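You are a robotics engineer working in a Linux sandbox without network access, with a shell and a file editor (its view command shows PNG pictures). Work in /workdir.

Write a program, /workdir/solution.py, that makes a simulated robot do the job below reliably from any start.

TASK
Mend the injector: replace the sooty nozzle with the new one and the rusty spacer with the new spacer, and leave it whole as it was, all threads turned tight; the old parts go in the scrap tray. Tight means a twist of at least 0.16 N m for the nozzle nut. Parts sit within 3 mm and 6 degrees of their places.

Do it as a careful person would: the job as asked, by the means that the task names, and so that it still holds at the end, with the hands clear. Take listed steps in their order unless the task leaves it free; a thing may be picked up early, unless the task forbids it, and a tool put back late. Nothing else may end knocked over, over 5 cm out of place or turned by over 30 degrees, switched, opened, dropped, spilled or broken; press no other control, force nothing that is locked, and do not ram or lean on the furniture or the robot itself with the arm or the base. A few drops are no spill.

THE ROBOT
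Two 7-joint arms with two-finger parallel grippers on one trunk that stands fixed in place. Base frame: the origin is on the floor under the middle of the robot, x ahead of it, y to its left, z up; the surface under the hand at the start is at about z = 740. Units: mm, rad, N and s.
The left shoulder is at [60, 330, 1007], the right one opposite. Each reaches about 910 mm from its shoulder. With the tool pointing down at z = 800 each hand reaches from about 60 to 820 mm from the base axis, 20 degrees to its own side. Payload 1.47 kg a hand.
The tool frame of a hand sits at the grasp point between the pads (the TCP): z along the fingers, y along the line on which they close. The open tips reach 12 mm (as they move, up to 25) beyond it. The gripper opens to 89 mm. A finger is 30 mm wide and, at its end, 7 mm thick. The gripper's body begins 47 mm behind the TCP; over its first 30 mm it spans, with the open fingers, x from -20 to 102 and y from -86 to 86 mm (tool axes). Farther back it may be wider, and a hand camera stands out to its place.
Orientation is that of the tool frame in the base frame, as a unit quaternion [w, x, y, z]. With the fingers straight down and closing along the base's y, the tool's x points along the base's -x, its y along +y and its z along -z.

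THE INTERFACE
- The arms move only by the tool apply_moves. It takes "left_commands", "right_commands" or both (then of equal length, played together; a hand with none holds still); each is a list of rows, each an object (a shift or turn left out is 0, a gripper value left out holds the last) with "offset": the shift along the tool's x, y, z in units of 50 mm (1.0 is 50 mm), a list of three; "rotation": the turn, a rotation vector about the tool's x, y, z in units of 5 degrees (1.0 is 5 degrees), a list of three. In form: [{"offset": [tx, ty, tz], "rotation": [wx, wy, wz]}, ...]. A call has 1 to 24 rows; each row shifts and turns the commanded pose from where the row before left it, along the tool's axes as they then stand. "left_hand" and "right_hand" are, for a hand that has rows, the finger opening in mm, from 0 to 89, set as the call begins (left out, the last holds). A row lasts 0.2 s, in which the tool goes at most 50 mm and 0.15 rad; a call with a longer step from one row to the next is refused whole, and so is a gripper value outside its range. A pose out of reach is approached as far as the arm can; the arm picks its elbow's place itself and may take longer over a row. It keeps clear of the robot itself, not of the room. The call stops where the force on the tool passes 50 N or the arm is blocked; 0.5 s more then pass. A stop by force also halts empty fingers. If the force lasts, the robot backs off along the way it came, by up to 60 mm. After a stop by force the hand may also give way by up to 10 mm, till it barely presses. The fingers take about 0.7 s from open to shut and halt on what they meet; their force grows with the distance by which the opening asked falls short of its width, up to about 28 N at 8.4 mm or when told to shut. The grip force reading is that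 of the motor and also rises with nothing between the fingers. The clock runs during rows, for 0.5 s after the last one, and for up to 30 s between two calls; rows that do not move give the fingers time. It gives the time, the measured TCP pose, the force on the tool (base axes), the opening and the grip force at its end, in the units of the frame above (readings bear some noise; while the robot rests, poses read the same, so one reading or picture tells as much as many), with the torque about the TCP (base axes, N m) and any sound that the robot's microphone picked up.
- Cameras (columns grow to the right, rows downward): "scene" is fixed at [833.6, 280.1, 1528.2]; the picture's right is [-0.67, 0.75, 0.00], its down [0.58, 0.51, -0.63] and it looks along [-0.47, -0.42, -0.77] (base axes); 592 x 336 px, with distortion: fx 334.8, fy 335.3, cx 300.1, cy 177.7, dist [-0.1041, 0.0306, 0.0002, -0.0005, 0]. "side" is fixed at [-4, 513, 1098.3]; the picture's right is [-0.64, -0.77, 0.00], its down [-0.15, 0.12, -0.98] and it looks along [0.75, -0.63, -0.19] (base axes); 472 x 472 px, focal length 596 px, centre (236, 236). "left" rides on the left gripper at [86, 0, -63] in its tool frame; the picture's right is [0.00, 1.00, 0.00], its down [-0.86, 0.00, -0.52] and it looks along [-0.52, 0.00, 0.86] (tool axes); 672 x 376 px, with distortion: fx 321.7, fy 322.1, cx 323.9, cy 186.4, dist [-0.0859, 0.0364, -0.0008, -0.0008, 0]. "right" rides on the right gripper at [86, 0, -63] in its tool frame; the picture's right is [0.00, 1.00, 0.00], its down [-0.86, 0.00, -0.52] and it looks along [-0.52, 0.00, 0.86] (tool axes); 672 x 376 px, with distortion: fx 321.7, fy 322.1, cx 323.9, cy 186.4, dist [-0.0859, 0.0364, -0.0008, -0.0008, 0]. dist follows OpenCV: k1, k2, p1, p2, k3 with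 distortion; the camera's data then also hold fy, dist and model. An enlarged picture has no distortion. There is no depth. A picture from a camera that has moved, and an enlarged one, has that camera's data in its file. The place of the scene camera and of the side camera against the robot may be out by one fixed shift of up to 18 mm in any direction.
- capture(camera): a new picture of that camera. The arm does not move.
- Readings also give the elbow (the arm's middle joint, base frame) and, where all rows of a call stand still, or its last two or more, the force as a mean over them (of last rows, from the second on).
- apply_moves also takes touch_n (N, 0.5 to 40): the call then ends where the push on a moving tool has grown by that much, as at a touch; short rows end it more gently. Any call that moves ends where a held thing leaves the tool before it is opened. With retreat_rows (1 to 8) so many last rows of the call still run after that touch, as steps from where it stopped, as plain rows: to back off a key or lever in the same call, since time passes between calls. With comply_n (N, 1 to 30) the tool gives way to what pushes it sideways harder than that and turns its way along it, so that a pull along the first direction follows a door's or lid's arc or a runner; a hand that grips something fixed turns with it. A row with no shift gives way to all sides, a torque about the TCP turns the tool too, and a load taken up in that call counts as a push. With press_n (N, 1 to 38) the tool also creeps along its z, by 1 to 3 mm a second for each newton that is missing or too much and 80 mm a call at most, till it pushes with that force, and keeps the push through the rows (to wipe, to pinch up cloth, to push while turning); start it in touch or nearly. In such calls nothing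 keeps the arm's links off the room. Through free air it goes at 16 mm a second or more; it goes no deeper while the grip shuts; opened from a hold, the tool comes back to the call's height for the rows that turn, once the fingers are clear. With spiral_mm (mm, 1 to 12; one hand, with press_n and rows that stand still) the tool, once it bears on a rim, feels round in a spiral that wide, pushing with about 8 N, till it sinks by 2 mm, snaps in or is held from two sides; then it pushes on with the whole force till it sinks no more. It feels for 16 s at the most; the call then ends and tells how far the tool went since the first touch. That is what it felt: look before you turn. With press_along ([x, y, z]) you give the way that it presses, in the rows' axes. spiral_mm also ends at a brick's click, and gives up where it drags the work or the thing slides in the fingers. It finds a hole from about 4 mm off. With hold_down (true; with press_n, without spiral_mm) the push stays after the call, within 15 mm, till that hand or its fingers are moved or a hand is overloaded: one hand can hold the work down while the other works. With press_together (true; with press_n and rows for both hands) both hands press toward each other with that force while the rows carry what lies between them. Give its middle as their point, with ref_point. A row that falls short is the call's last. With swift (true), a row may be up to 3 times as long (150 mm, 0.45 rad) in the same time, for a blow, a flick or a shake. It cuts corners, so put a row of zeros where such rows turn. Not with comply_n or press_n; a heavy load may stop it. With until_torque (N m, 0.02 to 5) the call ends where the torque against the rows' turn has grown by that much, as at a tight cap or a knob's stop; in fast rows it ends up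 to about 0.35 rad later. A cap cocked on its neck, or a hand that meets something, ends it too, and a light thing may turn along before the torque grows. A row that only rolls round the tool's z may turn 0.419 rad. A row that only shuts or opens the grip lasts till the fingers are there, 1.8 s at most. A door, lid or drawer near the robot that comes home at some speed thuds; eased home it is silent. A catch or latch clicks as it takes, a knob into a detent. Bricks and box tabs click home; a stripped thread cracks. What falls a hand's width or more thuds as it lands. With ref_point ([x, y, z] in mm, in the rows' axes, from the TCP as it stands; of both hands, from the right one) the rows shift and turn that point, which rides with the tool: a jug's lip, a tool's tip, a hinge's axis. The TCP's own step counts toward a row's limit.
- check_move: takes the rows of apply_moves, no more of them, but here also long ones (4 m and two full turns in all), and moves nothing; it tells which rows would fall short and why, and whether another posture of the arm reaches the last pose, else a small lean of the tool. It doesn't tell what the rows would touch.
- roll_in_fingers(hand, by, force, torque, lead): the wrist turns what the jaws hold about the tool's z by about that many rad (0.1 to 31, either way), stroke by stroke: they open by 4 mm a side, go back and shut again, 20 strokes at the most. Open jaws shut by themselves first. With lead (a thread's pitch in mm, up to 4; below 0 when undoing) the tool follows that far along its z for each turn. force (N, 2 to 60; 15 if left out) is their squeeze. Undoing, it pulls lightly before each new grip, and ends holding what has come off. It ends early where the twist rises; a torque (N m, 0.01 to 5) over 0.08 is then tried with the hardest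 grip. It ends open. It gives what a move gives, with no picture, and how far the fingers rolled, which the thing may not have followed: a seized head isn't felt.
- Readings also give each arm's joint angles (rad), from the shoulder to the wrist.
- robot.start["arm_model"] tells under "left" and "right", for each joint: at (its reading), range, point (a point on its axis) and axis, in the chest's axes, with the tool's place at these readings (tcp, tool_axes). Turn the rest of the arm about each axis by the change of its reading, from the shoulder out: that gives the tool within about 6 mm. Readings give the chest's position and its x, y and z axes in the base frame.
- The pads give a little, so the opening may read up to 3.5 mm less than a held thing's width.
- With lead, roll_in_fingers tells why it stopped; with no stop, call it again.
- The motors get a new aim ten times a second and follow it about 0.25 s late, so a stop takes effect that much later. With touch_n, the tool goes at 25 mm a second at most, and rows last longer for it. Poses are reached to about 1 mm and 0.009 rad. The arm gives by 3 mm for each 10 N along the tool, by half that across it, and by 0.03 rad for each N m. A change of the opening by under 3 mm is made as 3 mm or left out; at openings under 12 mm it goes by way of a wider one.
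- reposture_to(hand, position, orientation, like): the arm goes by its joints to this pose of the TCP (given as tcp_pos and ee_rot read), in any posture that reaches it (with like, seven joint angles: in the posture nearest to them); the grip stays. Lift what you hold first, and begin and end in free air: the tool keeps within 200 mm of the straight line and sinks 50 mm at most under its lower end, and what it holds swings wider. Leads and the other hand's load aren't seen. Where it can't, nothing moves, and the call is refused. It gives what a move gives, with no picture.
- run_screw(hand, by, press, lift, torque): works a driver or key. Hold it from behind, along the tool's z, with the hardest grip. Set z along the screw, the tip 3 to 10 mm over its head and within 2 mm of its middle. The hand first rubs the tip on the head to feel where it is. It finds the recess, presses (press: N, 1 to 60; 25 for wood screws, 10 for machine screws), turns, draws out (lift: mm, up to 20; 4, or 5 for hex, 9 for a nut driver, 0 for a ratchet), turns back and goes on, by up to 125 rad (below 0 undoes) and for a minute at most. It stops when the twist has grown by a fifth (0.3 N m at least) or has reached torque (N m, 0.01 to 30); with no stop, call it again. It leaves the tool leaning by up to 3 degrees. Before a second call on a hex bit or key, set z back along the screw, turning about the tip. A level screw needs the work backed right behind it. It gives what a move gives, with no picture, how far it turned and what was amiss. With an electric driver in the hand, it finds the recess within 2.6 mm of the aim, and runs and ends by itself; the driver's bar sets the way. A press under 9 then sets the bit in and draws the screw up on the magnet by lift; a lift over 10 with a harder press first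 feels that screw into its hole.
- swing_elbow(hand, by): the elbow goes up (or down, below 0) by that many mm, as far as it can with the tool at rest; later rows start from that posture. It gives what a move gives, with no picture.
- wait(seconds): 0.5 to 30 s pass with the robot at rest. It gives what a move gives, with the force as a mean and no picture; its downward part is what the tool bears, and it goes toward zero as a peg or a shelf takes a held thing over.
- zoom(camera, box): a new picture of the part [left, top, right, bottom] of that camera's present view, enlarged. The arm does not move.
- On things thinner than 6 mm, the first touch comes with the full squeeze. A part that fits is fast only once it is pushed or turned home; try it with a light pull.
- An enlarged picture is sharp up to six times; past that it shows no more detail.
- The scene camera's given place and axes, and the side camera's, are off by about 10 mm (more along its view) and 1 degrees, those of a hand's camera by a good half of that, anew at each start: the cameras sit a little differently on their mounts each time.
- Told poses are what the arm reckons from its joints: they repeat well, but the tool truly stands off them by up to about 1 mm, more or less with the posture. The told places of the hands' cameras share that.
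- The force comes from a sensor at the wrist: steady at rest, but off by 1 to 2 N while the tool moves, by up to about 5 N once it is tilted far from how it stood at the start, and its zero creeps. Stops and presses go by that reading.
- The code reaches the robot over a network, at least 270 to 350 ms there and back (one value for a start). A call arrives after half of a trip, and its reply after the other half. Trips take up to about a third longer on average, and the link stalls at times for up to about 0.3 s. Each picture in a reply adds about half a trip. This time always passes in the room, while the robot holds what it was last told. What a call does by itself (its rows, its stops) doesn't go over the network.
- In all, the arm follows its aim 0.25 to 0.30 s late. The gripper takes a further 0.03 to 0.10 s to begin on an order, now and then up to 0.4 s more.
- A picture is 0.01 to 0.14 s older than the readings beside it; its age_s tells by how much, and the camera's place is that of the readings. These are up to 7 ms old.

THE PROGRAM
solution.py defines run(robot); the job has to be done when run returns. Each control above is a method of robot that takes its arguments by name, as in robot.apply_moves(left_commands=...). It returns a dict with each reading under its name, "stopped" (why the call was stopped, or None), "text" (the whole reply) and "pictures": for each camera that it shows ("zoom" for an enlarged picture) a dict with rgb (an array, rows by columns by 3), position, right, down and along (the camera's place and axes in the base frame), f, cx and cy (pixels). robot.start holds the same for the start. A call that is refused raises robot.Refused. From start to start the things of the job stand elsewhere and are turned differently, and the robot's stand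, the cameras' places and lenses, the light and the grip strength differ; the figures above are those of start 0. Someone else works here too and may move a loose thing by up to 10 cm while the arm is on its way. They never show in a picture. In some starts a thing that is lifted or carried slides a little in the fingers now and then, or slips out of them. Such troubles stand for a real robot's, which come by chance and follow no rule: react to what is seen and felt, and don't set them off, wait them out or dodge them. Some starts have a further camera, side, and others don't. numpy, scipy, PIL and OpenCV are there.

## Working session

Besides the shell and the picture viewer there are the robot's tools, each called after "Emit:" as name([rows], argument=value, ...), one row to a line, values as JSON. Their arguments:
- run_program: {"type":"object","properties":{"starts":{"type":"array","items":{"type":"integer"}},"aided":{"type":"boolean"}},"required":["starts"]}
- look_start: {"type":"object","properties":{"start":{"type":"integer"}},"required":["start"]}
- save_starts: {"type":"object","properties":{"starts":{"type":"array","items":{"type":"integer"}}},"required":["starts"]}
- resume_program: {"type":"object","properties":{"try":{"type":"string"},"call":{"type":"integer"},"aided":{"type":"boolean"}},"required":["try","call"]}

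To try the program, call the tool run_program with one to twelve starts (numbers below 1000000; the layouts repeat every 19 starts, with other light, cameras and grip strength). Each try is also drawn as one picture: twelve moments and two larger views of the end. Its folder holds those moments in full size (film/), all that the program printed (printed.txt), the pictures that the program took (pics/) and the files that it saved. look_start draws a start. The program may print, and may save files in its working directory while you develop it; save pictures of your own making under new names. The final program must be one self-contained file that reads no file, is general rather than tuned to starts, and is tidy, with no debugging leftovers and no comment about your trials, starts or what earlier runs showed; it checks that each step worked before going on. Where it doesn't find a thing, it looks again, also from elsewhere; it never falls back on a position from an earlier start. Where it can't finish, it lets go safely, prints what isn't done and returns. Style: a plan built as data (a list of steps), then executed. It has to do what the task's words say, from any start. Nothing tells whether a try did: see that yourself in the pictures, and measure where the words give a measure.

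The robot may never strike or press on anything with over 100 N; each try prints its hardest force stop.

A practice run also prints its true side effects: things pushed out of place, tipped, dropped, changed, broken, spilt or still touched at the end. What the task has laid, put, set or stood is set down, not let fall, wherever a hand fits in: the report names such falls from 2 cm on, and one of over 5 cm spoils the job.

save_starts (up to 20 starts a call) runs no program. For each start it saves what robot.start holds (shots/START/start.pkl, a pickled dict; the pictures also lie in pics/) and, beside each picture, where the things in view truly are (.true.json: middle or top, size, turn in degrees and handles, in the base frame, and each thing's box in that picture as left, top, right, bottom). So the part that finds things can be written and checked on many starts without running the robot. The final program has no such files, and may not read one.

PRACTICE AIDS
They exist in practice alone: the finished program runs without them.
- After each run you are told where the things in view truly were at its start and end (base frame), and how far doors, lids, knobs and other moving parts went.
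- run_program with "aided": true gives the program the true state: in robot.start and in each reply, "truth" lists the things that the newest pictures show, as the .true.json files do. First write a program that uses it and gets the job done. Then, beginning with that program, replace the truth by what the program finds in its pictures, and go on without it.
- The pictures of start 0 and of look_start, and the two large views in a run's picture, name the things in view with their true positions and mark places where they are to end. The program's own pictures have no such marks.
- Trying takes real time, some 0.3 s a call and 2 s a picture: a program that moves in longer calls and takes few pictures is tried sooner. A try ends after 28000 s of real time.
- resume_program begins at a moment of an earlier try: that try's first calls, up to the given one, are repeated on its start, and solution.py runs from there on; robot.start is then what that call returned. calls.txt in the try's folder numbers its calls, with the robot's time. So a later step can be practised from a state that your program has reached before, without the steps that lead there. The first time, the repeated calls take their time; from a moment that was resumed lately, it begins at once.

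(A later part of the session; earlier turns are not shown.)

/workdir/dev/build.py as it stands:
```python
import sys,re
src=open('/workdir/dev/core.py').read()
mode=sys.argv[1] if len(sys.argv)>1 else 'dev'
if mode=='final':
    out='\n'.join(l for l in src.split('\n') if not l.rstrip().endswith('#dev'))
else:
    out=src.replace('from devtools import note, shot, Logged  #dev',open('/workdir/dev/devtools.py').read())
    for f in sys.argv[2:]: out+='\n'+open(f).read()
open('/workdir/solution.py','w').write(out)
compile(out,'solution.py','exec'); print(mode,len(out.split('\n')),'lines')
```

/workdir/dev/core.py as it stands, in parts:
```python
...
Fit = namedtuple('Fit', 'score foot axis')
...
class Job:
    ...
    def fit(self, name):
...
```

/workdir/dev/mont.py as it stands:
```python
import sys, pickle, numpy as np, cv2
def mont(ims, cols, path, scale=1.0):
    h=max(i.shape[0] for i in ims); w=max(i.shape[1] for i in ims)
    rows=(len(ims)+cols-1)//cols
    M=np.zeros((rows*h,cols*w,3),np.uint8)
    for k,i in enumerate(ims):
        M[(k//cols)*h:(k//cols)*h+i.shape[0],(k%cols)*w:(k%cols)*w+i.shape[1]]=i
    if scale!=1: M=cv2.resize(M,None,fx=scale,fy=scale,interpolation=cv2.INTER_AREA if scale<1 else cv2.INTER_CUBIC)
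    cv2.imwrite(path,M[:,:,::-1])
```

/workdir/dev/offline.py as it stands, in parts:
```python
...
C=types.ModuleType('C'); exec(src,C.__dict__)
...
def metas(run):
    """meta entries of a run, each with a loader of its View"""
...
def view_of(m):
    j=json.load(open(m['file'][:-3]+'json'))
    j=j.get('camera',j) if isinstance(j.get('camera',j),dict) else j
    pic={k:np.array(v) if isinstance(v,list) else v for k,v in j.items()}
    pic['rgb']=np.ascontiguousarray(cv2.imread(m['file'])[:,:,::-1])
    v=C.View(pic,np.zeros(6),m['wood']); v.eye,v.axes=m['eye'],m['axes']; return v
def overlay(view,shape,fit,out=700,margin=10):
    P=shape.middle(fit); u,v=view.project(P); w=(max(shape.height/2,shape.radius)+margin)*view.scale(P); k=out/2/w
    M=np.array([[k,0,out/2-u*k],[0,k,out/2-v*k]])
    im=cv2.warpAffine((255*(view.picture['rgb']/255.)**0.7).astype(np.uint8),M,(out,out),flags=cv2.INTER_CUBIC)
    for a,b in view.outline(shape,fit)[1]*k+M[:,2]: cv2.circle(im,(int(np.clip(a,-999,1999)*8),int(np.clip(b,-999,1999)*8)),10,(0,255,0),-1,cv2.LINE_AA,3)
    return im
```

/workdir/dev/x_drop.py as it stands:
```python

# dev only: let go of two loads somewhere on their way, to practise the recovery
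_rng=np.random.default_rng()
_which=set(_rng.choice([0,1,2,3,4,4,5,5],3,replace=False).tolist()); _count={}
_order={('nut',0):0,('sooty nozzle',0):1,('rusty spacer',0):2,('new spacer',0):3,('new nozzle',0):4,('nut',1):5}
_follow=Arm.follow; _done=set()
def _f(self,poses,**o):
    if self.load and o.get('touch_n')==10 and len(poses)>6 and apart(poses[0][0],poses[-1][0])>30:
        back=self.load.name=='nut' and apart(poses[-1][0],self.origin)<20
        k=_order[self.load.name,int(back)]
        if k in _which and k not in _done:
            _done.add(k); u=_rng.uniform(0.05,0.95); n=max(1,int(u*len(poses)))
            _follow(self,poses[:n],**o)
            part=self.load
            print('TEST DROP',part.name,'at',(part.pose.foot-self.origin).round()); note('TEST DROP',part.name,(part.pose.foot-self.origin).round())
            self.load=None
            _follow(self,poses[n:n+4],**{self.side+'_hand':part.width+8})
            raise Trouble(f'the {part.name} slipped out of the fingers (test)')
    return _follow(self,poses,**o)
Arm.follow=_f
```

```bash
cd /workdir && cp dev/core.py dev/core_v19.py && python dev/build.py dev dev/x_drop.py
```

```text
dev 1556 lines
```

Emit:
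run_program(starts=[1,7,8,9,15,0], aided=true)

```text
start 1: the program ran to its end; ended at 1316 s after 535 calls; force stops 0; side effects: none; picture: runs/021_start1/film.png
truly, at the start (base frame, mm): new spacer middle [464.0, -81.0, 746.0], turned -3.0 degrees; new nozzle middle [523.0, 173.0, 767.0], turned 27.0 degrees; nozzle nut middle [575.0, -30.0, 849.0], turned -90.0 degrees; sooty nozzle middle [575.0, -30.0, 874.0], turned -90.0 degrees; scrap tray top [605.0, -250.0, 744.0], turned -90.0 degrees; scrap tray middle [605.0, -250.0, 755.0], turned -90.0 degrees
truly, at the end (base frame, mm): new spacer middle [575.0, -30.0, 841.0], turned -156.0 degrees; new nozzle middle [575.0, -30.0, 874.0], turned 11.0 degrees; nozzle nut middle [575.0, -30.0, 849.0], turned 71.0 degrees; sooty nozzle middle [638.0, -249.0, 771.0], turned -120.0 degrees; rusty spacer middle [573.0, -250.0, 750.0], turned -120.0 degrees; scrap tray top [605.0, -250.0, 744.0], turned -90.0 degrees; spacer spring middle [480.0, 465.0, 750.0], turned -90.0 degrees; exhaust rocker middle [499.0, 396.0, 747.0], turned 2.0 degrees; end collar middle [480.0, 540.0, 744.0], turned -90.0 degrees; exhaust rocker middle [501.0, 325.0, 747.0], turned -6.0 degrees; scrap tray middle [605.0, -250.0, 755.0], turned -90.0 degrees; exhaust rocker middle [614.0, 416.0, 747.0], turned 7.0 degrees; shaft pedestal middle [611.0, 331.0, 749.0], turned -96.0 degrees
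TEST DROP nut at [ 20.  34. 165.]
take_nut_off: the nut slipped out of the fingers (test)
TEST DROP new spacer at [-87. -40.  35.]
fit: the new spacer slipped out of the fingers (test)
TEST DROP nut at [ 14.  24. 180.]
fit: the nut slipped out of the fingers (test)
The injector is mended and the old parts are in the scrap tray.

start 7: the program ran to its end; ended at 2112 s after 1177 calls; force stops 0; side effects: none; picture: runs/021_start7/film.png
truly, at the start (base frame, mm): new spacer middle [664.0, -119.0, 746.0], turned 46.0 degrees; new nozzle middle [512.0, -139.0, 767.0], turned 64.0 degrees; nozzle nut middle [575.0, -30.0, 849.0], turned -90.0 degrees; sooty nozzle middle [575.0, -30.0, 874.0], turned -90.0 degrees; scrap tray top [605.0, -250.0, 744.0], turned -90.0 degrees
truly, at the end (base frame, mm): new spacer middle [575.0, -30.0, 841.0], turned 57.0 degrees; new nozzle middle [560.0, 100.0, 752.0], turned 173.0 degrees; nozzle nut middle [649.0, 94.0, 765.0], turned -53.0 degrees; sooty nozzle middle [639.0, -249.0, 771.0], turned -120.0 degrees; rusty spacer middle [573.0, -249.0, 750.0], turned -161.0 degrees; scrap tray top [605.0, -250.0, 744.0], turned -90.0 degrees; spacer spring middle [480.0, 465.0, 750.0], turned -90.0 degrees; exhaust rocker middle [499.0, 396.0, 747.0], turned 2.0 degrees; end collar middle [480.0, 540.0, 744.0], turned -90.0 degrees; exhaust rocker middle [501.0, 325.0, 747.0], turned -6.0 degrees; scrap tray middle [605.0, -250.0, 755.0], turned -90.0 degrees; exhaust rocker middle [614.0, 416.0, 747.0], turned 7.0 degrees; shaft pedestal middle [611.0, 331.0, 749.0], turned -96.0 degrees
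TEST DROP nut at [ 73. 117.  21.]
take_nut_off: the nut slipped out of the fingers (test)
TEST DROP rusty spacer at [  -0. -110.   50.]
scrap: the rusty spacer slipped out of the fingers (test)
TEST DROP new nozzle at [-52. -90.  35.]
fit: the new nozzle slipped out of the fingers (test)
fit: the new nozzle was not found
fit: the new nozzle was not found
fit: the new nozzle was not found
fit: the new nozzle was not found
fit: the new nozzle was not found
fit: the new nozzle was not found
fit: the new nozzle was not found
fit: the new nozzle was not found
fit: the new nozzle was not found
fit: the new nozzle was not found
fit: the new nozzle was not found
Not done: the new nozzle fitted; the nut put on; the nut tightened; the sooty nozzle still in the tray; the rusty spacer still in the tray

start 8: the program ran to its end; ended at 2170 s after 1091 calls; force stops 0; side effects: none; picture: runs/021_start8/film.png
truly, at the start (base frame, mm): new spacer middle [480.0, -9.0, 746.0], turned -74.0 degrees; new nozzle middle [506.0, 87.0, 767.0], turned -59.0 degrees; nozzle nut middle [575.0, -30.0, 849.0], turned -90.0 degrees; sooty nozzle middle [575.0, -30.0, 874.0], turned -90.0 degrees; scrap tray top [605.0, -250.0, 744.0], turned -90.0 degrees; exhaust rocker middle [501.0, 325.0, 747.0], turned -6.0 degrees
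truly, at the end (base frame, mm): new spacer middle [480.0, -9.0, 746.0], turned -74.0 degrees; new nozzle middle [506.0, 87.0, 767.0], turned -59.0 degrees; nozzle nut middle [760.0, 37.0, 758.0], turned 103.0 degrees; sooty nozzle middle [575.0, -30.0, 874.0], turned -90.0 degrees; rusty spacer middle [575.0, -29.0, 841.0], turned -89.0 degrees; scrap tray top [605.0, -250.0, 744.0], turned -90.0 degrees; spacer spring middle [480.0, 465.0, 750.0], turned -90.0 degrees; exhaust rocker middle [499.0, 396.0, 747.0], turned 2.0 degrees; end collar middle [480.0, 540.0, 744.0], turned -90.0 degrees; exhaust rocker middle [501.0, 325.0, 747.0], turned -6.0 degrees; scrap tray middle [605.0, -250.0, 755.0], turned -90.0 degrees; exhaust rocker middle [614.0, 416.0, 747.0], turned 7.0 degrees; shaft pedestal middle [611.0, 331.0, 749.0], turned -96.0 degrees
take_nut_off: the nut slipped out of the fingers
TEST DROP nut at [ 11.  19. 182.]
take_nut_off: the nut slipped out of the fingers (test)
take_nut_off: the nut was not found
take_nut_off: the nut was not found
take_nut_off: the nut was not found
take_nut_off: the nut was not found
take_nut_off: the nut was not found
take_nut_off: the nut was not found
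take_nut_off: the nut was not found
take_nut_off: the nut was not found
take_nut_off: the nut was not found
take_nut_off: the nut was not found
Not done: the nut taken off; the sooty nozzle scrapped; the rusty spacer scrapped; the new spacer fitted; the new nozzle fitted; the nut put on; the nut tightened; the sooty nozzle still in the tray; the rusty spacer still in the tray

start 9: the program ran to its end; ended at 1267 s after 484 calls; force stops 0; side effects: none; picture: runs/021_start9/film.png
truly, at the start (base frame, mm): new spacer middle [534.0, 27.0, 746.0], turned 170.0 degrees; new nozzle middle [286.0, -85.0, 767.0], turned 139.0 degrees; nozzle nut middle [375.0, -30.0, 849.0], turned -90.0 degrees; sooty nozzle middle [375.0, -30.0, 874.0], turned -90.0 degrees; scrap tray top [405.0, -250.0, 744.0], turned -90.0 degrees; scrap tray middle [405.0, -250.0, 755.0], turned -90.0 degrees
truly, at the end (base frame, mm): new spacer middle [375.0, -30.0, 841.0], turned 178.0 degrees; new nozzle middle [375.0, -30.0, 874.0], turned -167.0 degrees; nozzle nut middle [375.0, -30.0, 849.0], turned -122.0 degrees; sooty nozzle middle [430.0, -255.0, 771.0], turned -142.0 degrees; rusty spacer middle [370.0, -243.0, 750.0], turned 158.0 degrees; scrap tray top [400.0, -249.0, 744.0], turned -95.0 degrees; exhaust rocker middle [414.0, 416.0, 747.0], turned 7.0 degrees; scrap tray middle [400.0, -249.0, 755.0], turned -95.0 degrees; shaft pedestal middle [411.0, 331.0, 749.0], turned -96.0 degrees; exhaust rocker middle [299.0, 396.0, 747.0], turned 2.0 degrees; spacer spring middle [280.0, 465.0, 750.0], turned -90.0 degrees; shaft nut middle [500.0, 340.0, 747.0], turned 90.0 degrees; exhaust rocker middle [301.0, 325.0, 747.0], turned -6.0 degrees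; end collar middle [280.0, 540.0, 744.0], turned -90.0 degrees; inlet rocker middle [412.0, 666.0, 747.0], turned -2.0 degrees
TEST DROP nut at [53. 87. 26.]
take_nut_off: the nut slipped out of the fingers (test)
TEST DROP rusty spacer at [  -1. -139.   49.]
scrap: the rusty spacer slipped out of the fingers (test)
scrap: the fingers did not close on the rusty spacer
scrap: the fingers did not close on the rusty spacer
scrap: the fingers met something on the way to the rusty spacer
scrap: the fingers met something on the way to the rusty spacer
TEST DROP nut at [ 70. -25. 114.]
fit: the nut slipped out of the fingers (test)
The injector is mended and the old parts are in the scrap tray.

start 15: the program ran to its end; ended at 1123 s after 428 calls; force stops 0; side effects: none; picture: runs/021_start15/film.png
truly, at the start (base frame, mm): new spacer middle [380.0, 60.0, 746.0], turned -26.0 degrees; new nozzle middle [493.0, -6.0, 767.0], turned 45.0 degrees; nozzle nut middle [375.0, -130.0, 849.0], turned -90.0 degrees; sooty nozzle middle [375.0, -130.0, 874.0], turned -90.0 degrees; scrap tray top [405.0, -350.0, 744.0], turned -90.0 degrees; scrap tray middle [405.0, -350.0, 755.0], turned -90.0 degrees; shaft pedestal middle [411.0, 231.0, 749.0], turned -96.0 degrees; exhaust rocker middle [301.0, 225.0, 747.0], turned -6.0 degrees; shaft nut middle [500.0, 240.0, 747.0], turned 90.0 degrees; exhaust rocker middle [299.0, 296.0, 747.0], turned 2.0 degrees; exhaust rocker middle [414.0, 316.0, 747.0], turned 7.0 degrees
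truly, at the end (base frame, mm): new spacer middle [375.0, -130.0, 841.0], turned -43.0 degrees; new nozzle middle [375.0, -130.0, 874.0], turned 41.0 degrees; nozzle nut middle [375.0, -130.0, 849.0], turned 163.0 degrees; sooty nozzle middle [420.0, -358.0, 756.0], turned 180.0 degrees; rusty spacer middle [375.0, -350.0, 750.0], turned -55.0 degrees; scrap tray top [405.0, -350.0, 744.0], turned -90.0 degrees; scrap tray middle [405.0, -350.0, 755.0], turned -90.0 degrees; exhaust rocker middle [414.0, 316.0, 747.0], turned 7.0 degrees; inlet rocker middle [412.0, 566.0, 747.0], turned -2.0 degrees; end collar middle [280.0, 440.0, 744.0], turned -90.0 degrees; spacer spring middle [280.0, 365.0, 750.0], turned -90.0 degrees; exhaust rocker middle [299.0, 296.0, 747.0], turned 2.0 degrees; inlet rocker middle [297.0, 585.0, 747.0], turned -5.0 degrees; shaft pedestal middle [411.0, 231.0, 749.0], turned -96.0 degrees; shaft pedestal middle [411.0, 649.0, 749.0], turned -85.0 degrees; shaft pedestal middle [501.0, 640.0, 749.0], turned -87.0 degrees
TEST DROP sooty nozzle at [  46. -158.   50.]
scrap: the sooty nozzle slipped out of the fingers (test)
TEST DROP rusty spacer at [  -0. -155.   50.]
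scrap: the rusty spacer slipped out of the fingers (test)
TEST DROP nut at [ 52.   3. 144.]
fit: the nut slipped out of the fingers (test)
The injector is mended and the old parts are in the scrap tray.

start 0: the program ran to its end; ended at 1089 s after 419 calls; force stops 0; side effects: none; picture: runs/021_start0/film.png
truly, at the start (base frame, mm): new spacer middle [579.0, -68.0, 746.0], turned 162.0 degrees; new nozzle middle [449.0, 122.0, 767.0], turned -9.0 degrees; nozzle nut middle [475.0, -30.0, 849.0], turned -90.0 degrees; sooty nozzle middle [475.0, -30.0, 874.0], turned -90.0 degrees; scrap tray top [505.0, -250.0, 744.0], turned -90.0 degrees; scrap tray middle [505.0, -250.0, 755.0], turned -90.0 degrees
truly, at the end (base frame, mm): new spacer middle [475.0, -29.0, 841.0], turned 171.0 degrees; new nozzle middle [475.0, -30.0, 874.0], turned 25.0 degrees; nozzle nut middle [475.0, -30.0, 849.0], turned -87.0 degrees; sooty nozzle middle [539.0, -250.0, 771.0], turned -26.0 degrees; rusty spacer middle [474.0, -230.0, 750.0], turned -127.0 degrees; scrap tray top [505.0, -250.0, 744.0], turned -90.0 degrees; spacer spring middle [380.0, 465.0, 750.0], turned -90.0 degrees; exhaust rocker middle [399.0, 396.0, 747.0], turned 2.0 degrees; scrap tray middle [505.0, -250.0, 755.0], turned -90.0 degrees; exhaust rocker middle [401.0, 325.0, 747.0], turned -6.0 degrees; exhaust rocker middle [514.0, 416.0, 747.0], turned 7.0 degrees; end collar middle [380.0, 540.0, 744.0], turned -90.0 degrees; shaft pedestal middle [511.0, 331.0, 749.0], turned -96.0 degrees; shaft nut middle [600.0, 340.0, 747.0], turned 90.0 degrees
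take_nut_off: the nut did not come to rest where it should
TEST DROP sooty nozzle at [ 25. -91.  49.]
scrap: the sooty nozzle slipped out of the fingers (test)
TEST DROP rusty spacer at [  -1. -201.   26.]
scrap: the rusty spacer slipped out of the fingers (test)
TEST DROP new nozzle at [-16.  93.  27.]
fit: the new nozzle slipped out of the fingers (test)
The injector is mended and the old parts are in the scrap tray.
```

```bash
cd /workdir && grep -n "TEST DROP" runs/021_start7/dev.txt runs/021_start8/dev.txt; cat dev/lg.sh; cat dev/ov.py; cat dev/sh.py; n=$(grep -n "TEST DROP new nozzle" runs/021_start7/dev.txt | cut -d: -f1); sed -n "$n,+130p" runs/021_start7/dev.txt | grep -v " repos \| apply " | cut -c1-190
```

```text
runs/021_start7/dev.txt:156:[126 359s] TEST DROP nut [ 73. 117.  21.]
runs/021_start7/dev.txt:242:[200 508s] TEST DROP rusty spacer [  -0. -110.   50.]
runs/021_start7/dev.txt:336:[273 667s] TEST DROP new nozzle [-52. -90.  35.]
runs/021_start8/dev.txt:159:[135 482s] TEST DROP nut [ 11.  19. 182.]
#!/bin/bash
# lg.sh run from to [width]
awk -v a=$2 -v b=$3 '{n=substr($1,2)+0; if(n>=a && n<=b) print}' /workdir/runs/$1/dev.txt | grep -v "free Fit" | sed -e 's/  */ /g' -e "s/'//g" -e 's/ elb / e/' | cut -c1-${4:-170}
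# usage: ov.py size run n,n,n [run n,n ...] : enlarged overlays of the fits at those calls (best per call)
from offline import *
from mont import mont
size=int(sys.argv[1]); ims=[]
for run,ns in zip(sys.argv[2::2],sys.argv[3::2]):
    ms=metas(run); log=open(f'/workdir/runs/{run}/dev.txt').read()
    for n in ns.split(','):
        n,_,k=n.partition(':'); n=int(n)
        m=max((m for m in ms if m['n']==n),key=lambda m:m['fit'][0]); fit=C.Fit(*m['fit'])
        k=k or ('U' if 'nut' in m['tag'] else 'S' if 'spacer' in m['tag'] else 'N' if 'nozzle' in m['tag'] else 'U')
        im=overlay(view_of(m),dict(U=C.NUT,S=C.SPACER,N=C.NOZZLE)[k],fit,size,30)
        cv2.putText(im,'%d %s %.2f'%(n,m['tag'],fit.score),(3,20),0,0.6,(255,255,0),2); ims.append(im)
mont(ims,min(len(ims),1900//size),'/workdir/view/a.png',1)
import sys,glob,pickle; sys.path.insert(0,'/workdir/dev')
from mont import *
# usage: sh.py run regex [run regex ...] : overlays whose log line matches
import re
ims=[]
for run,pat in zip(sys.argv[1::2],sys.argv[2::2]):
    lines=[l for l in open(f'/workdir/runs/{run}/dev.txt') if re.match(r'\[\d+ \d+s\]     (fit |chart)',l)]
    fs=sorted(glob.glob(f'/workdir/runs/{run}/shot_*.jpg'))
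    all_=[cv2.imread(f)[:,:,::-1] for f in fs]
    all_=[i for i in all_ if i.shape[:2]==(360,360)]
    assert len(all_)==len(lines),(len(all_),len(lines))
    ims+=[i for i,l in zip(all_,lines) if re.search(pat,l)]
print(len(ims)); ims=ims[:42]
c=4 if len(ims)<=12 else 5 if len(ims)<=20 else 6 if len(ims)<=30 else 7
mont(ims,c,'/workdir/view/a.png',min(1,1900/c/360))
[273 667s] TEST DROP new nozzle [-52. -90.  35.]
[275 672s]          r wait {'seconds': 2} [532.3, -103.2, 820.0] F [-0.2, 0.0, 0.1] o 32.3 elb -262.1 []
[280 682s]     fit new spacer 0.40 [ 525.03 -151.58  752.1 ] [-1.    0.07  0.  ] TRUE [575.0, -30.0, 841.0] 0
[280 682s]     fit new nozzle 0.23 [ 536.5  -152.02  752.1 ] [ 1.   -0.04  0.  ] TRUE [520.0, -168.0, 752.0] 90
[283 688s]     tray [ 606.78 -248.51  744.1 ] (119.88626098632812, 149.0238494873047) 89.86893463134766
[284 688s]     fit new spacer 0.37 [ 543.87 -161.23  752.1 ] [-0.03 -1.    0.  ] TRUE [575.0, -30.0, 841.0] 0
[284 688s]     fit new nozzle 0.23 [ 514.75 -147.62  752.1 ] [ 0.01 -1.    0.  ] TRUE [520.0, -168.0, 752.0] 90
[285 688s]     fit new spacer 0.17 [404.83 -45.31 746.05] [0. 0. 1.] TRUE [575.0, -30.0, 841.0] 0
[285 688s]     fit new nozzle 0.24 [408.51 -65.38 752.1 ] [ 0. -1.  0.] TRUE [520.0, -168.0, 752.0] 90
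[289 695s]     fit new spacer 0.26 [648.37 417.82 752.1 ] [-1.    0.07  0.  ] TRUE [575.0, -30.0, 841.0] 0
[289 695s]     fit new nozzle 0.22 [647.98 408.58 752.1 ] [1.   0.03 0.  ] TRUE [520.0, -168.0, 752.0] 90
[290 695s]     fit new spacer 0.43 [ 641.19 -255.07  751.91] [-0.02  0.06  1.  ] TRUE [575.0, -30.0, 841.0] 0
[290 695s]     fit new nozzle 0.61 [ 640.67 -248.2   771.1 ] [0. 0. 1.] TRUE [520.0, -168.0, 752.0] 90
[290 695s]       colour brass 0.00 steel 0.28 soot 0.69 rust 0.00 tray 0.11 [-1.26 -0.04 -0.23] p85 -0.83
[291 695s]     fit new spacer 0.31 [ 641.96 -275.21  758.93] [ 1.    0.04 -0.01] TRUE [575.0, -30.0, 841.0] 0
[291 695s]     fit new nozzle 0.22 [ 641.7  -267.72  771.1 ] [0. 0. 1.] TRUE [520.0, -168.0, 752.0] 90
[292 695s]     fit new spacer 0.42 [590.03 324.45 752.23] [ 1.   -0.05 -0.08] TRUE [575.0, -30.0, 841.0] 0
[292 695s]     fit new nozzle 0.27 [601.81 316.9  752.1 ] [0.99 0.1  0.  ] TRUE [520.0, -168.0, 752.0] 90
[293 695s]     fit new spacer 0.27 [527.73 326.72 752.1 ] [-0.01 -1.    0.  ] TRUE [575.0, -30.0, 841.0] 0
[293 695s]     fit new nozzle 0.23 [514.29 329.34 752.1 ] [0.81 0.59 0.  ] TRUE [520.0, -168.0, 752.0] 90
[294 695s]     fit new spacer 0.32 [524.08 385.46 752.1 ] [0.94 0.33 0.  ] TRUE [575.0, -30.0, 841.0] 0
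[294 695s]     fit new nozzle 0.25 [513.06 397.34 752.1 ] [0.84 0.54 0.  ] TRUE [520.0, -168.0, 752.0] 90
[295 695s]     fit new spacer 0.59 [ 523.96 -145.77  752.1 ] [0.06 1.   0.  ] TRUE [575.0, -30.0, 841.0] 0
[295 695s]     fit new nozzle 0.64 [ 522.64 -166.73  752.1 ] [-0.07 -1.    0.  ] TRUE [520.0, -168.0, 752.0] 90
[295 695s]       colour brass 0.00 steel 0.54 soot 0.02 rust 0.01 tray 0.00 [-0.33 -0.03 -0.17] p85 -0.12
[296 695s]     fit new spacer 0.21 [408.77  33.09 752.1 ] [-0.45  0.89  0.  ] TRUE [575.0, -30.0, 841.0] 0
[296 695s]     fit new nozzle 0.26 [408.91  -0.39 752.1 ] [-0.01 -1.    0.  ] TRUE [520.0, -168.0, 752.0] 90
[300 710s]     fit new spacer 0.25 [ 522.99 -151.92  746.05] [0. 0. 1.] TRUE [575.0, -30.0, 841.0] 0
[300 710s]     fit new nozzle 0.59 [ 521.51 -167.6   752.1 ] [-0.05 -1.    0.  ] TRUE [520.0, -168.0, 752.0] 90
[300 710s]    grip new nozzle [ 521.77 -162.39  770.94] [ 1.99 -0.52  0.    0.  ] room -1
[300 710s]    grip new nozzle [ 522.33 -151.62  768.1 ] [1.99 0.   0.   0.  ] room 19
[305 726s]     fit new spacer 0.48 [ 520.63 -173.67  752.1 ] [-1.    0.07  0.  ] TRUE [575.0, -30.0, 841.0] 0
[305 726s]     fit new nozzle 0.67 [ 520.7  -167.31  750.93] [-0.07 -1.    0.01] TRUE [520.0, -168.0, 752.0] 90
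[309 733s]    spot [559.25  98.62 740.1 ] -0.8 0.0
[309 733s]    carry new nozzle [558.26  82.57 766.79] -0.8 0.0 [76, 76, 105, 141, 161, 161, 161, 155, 122, 86]
[315 758s]    set down new nozzle expected [558.26  82.57 766.79] got [558.7  82.4 765.8] True
[326 778s]     fit new spacer 0.43 [563.17  82.71 752.  ] [-1.    0.04  0.  ] TRUE [575.0, -30.0, 841.0] 0
[326 778s]     fit new nozzle 0.22 [565.75 100.21 752.  ] [0.09 1.   0.  ] TRUE [560.0, 100.0, 752.0] 91
[333 790s]     tray [ 606.61 -248.75  744.1 ] (119.98727416992188, 149.99635314941406) 89.75663757324219
[334 790s]     fit new spacer 0.57 [559.88  77.55 752.1 ] [-0.09 -1.    0.  ] TRUE [575.0, -30.0, 841.0] 0
[334 790s]     fit new nozzle 0.59 [561.88  98.31 752.1 ] [0.09 1.   0.  ] TRUE [560.0, 100.0, 752.0] 91
[335 790s]     fit new spacer 0.17 [404.33 -45.27 746.05] [0. 0. 1.] TRUE [575.0, -30.0, 841.0] 0
[335 790s]     fit new nozzle 0.23 [409.01 -81.87 752.1 ] [0.31 0.95 0.  ] TRUE [560.0, 100.0, 752.0] 91
[346 810s]     fit new spacer 0.44 [563.32  83.1  752.  ] [ 1.   -0.04  0.  ] TRUE [575.0, -30.0, 841.0] 0
[346 810s]     fit new nozzle 0.29 [561.08 101.6  752.  ] [0.09 1.   0.  ] TRUE [560.0, 100.0, 752.0] 91
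[353 822s]     tray [ 607.16 -248.93  744.1 ] (119.8574447631836, 149.90199279785156) 89.67149353027344
[354 822s]     fit new spacer 0.53 [ 640.07 -247.45  762.19] [ 0.01 -0.08  1.  ] TRUE [575.0, -30.0, 841.0] 0
[354 822s]     fit new nozzle 0.64 [ 640.32 -248.63  771.1 ] [0. 0. 1.] TRUE [560.0, 100.0, 752.0] 91
[354 822s]       colour brass 0.00 steel 0.61 soot 0.59 rust 0.00 tray 0.01 [-0.89 -0.11 -0.23] p85 -0.79
[355 822s]     fit new spacer 0.58 [559.96  77.91 752.1 ] [-0.09 -1.    0.  ] TRUE [575.0, -30.0, 841.0] 0
[355 822s]     fit new nozzle 0.59 [561.94  98.74 752.1 ] [0.09 1.   0.  ] TRUE [560.0, 100.0, 752.0] 91
[356 822s]     fit new spacer 0.17 [405.13 -45.38 746.05] [0. 0. 1.] TRUE [575.0, -30.0, 841.0] 0
[356 822s]     fit new nozzle 0.21 [409.44 -81.9  752.1 ] [0.32 0.95 0.  ] TRUE [560.0, 100.0, 752.0] 91
[360 830s]     fit new spacer 0.44 [ 641.18 -255.18  751.99] [-0.02  0.07  1.  ] TRUE [575.0, -30.0, 841.0] 0
[360 830s]     fit new nozzle 0.63 [ 640.7  -248.41  771.1 ] [0. 0. 1.] TRUE [560.0, 100.0, 752.0] 91
[360 830s]       colour brass 0.00 steel 0.29 soot 0.60 rust 0.00 tray 0.11 [-1.22 -0.04 -0.23] p85 -0.78
[361 830s]     fit new spacer 0.20 [630.94 418.08 746.05] [0. 0. 1.] TRUE [575.0, -30.0, 841.0] 0
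[361 830s]     fit new nozzle 0.28 [628.16 407.28 752.1 ] [ 1.   -0.08  0.  ] TRUE [560.0, 100.0, 752.0] 91
[362 830s]     fit new spacer 0.25 [ 642.02 -273.99  756.1 ] [-1.   -0.09  0.  ] TRUE [575.0, -30.0, 841.0] 0
[362 830s]     fit new nozzle 0.29 [ 641.81 -267.24  756.1 ] [ 0.04 -1.    0.  ] TRUE [560.0, 100.0, 752.0] 91
[363 830s]     fit new spacer 0.38 [590.32 325.76 752.27] [ 0.99 -0.11 -0.09] TRUE [575.0, -30.0, 841.0] 0
[363 830s]     fit new nozzle 0.25 [603.67 345.44 752.1 ] [0.12 0.99 0.  ] TRUE [560.0, 100.0, 752.0] 91
[364 830s]     fit new spacer 0.27 [527.74 326.9  752.1 ] [ 0. -1.  0.] TRUE [575.0, -30.0, 841.0] 0
[364 830s]     fit new nozzle 0.24 [518.46 319.69 752.1 ] [ 1.   -0.01  0.  ] TRUE [560.0, 100.0, 752.0] 91
[365 830s]     fit new spacer 0.29 [524.23 385.57 752.1 ] [0.94 0.33 0.  ] TRUE [575.0, -30.0, 841.0] 0
[365 830s]     fit new nozzle 0.24 [514.59 395.14 752.1 ] [0.92 0.39 0.  ] TRUE [560.0, 100.0, 752.0] 91
[369 841s]     fit new spacer 0.21 [658.98  87.66 746.05] [0. 0. 1.] TRUE [575.0, -30.0, 841.0] 0
[369 841s]     fit new nozzle 0.20 [665.5   86.11 752.1 ] [-0.96 -0.27  0.  ] TRUE [560.0, 100.0, 752.0] 91
[370 841s]     fit new spacer 0.38 [ 639.41 -253.28  750.05] [0. 0. 1.] TRUE [575.0, -30.0, 841.0] 0
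[370 841s]     fit new nozzle 0.66 [ 640.75 -248.22  771.1 ] [0. 0. 1.] TRUE [560.0, 100.0, 752.0] 91
```

View /workdir/runs/021_start7/film.png

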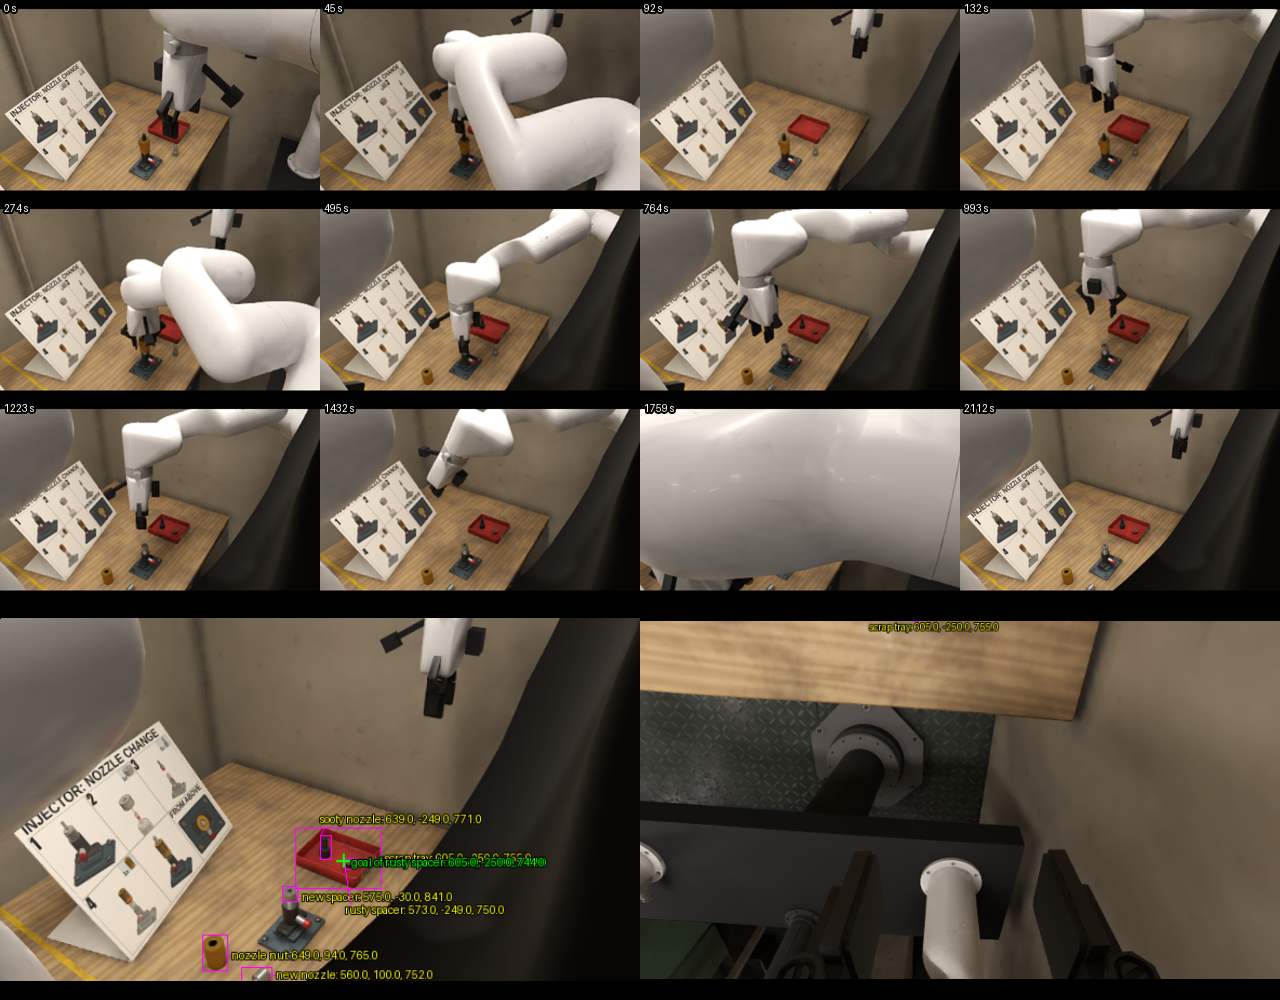

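```bash
cd /workdir/dev && cat > t_ov2.py <<'E'
# usage: t_ov2.py size run n:tagpart,... raw + overlay
from offline import *
from mont import mont
size=int(sys.argv[1]); ims=[]
for run,ns in zip(sys.argv[2::2],sys.argv[3::2]):
    ms=metas(run)
    for n in ns.split(','):
        n,_,k=n.partition(':'); n=int(n)
        m=[m for m in ms if m['n']==n and k in m['tag']][0]; fit=C.Fit(*m['fit'])
        sh=C.NUT if 'nut' in m['tag'] else C.SPACER if 'spacer' in m['tag'] else C.NOZZLE
        im=overlay(view_of(m),sh,fit,size,30)
        cv2.putText(im,'%d %s %.2f'%(n,m['tag'],fit.score),(3,20),0,0.6,(255,255,0),2); ims.append(im)
mont(ims,min(len(ims),1900//size),'/workdir/view/a.png',1)
E
python t_ov2.py 620 021_start7 280:nozzle,326:nozzle,346:nozzle,334:nozzle,300:nozzle,284:nozzle
```

```text
(no output)
```

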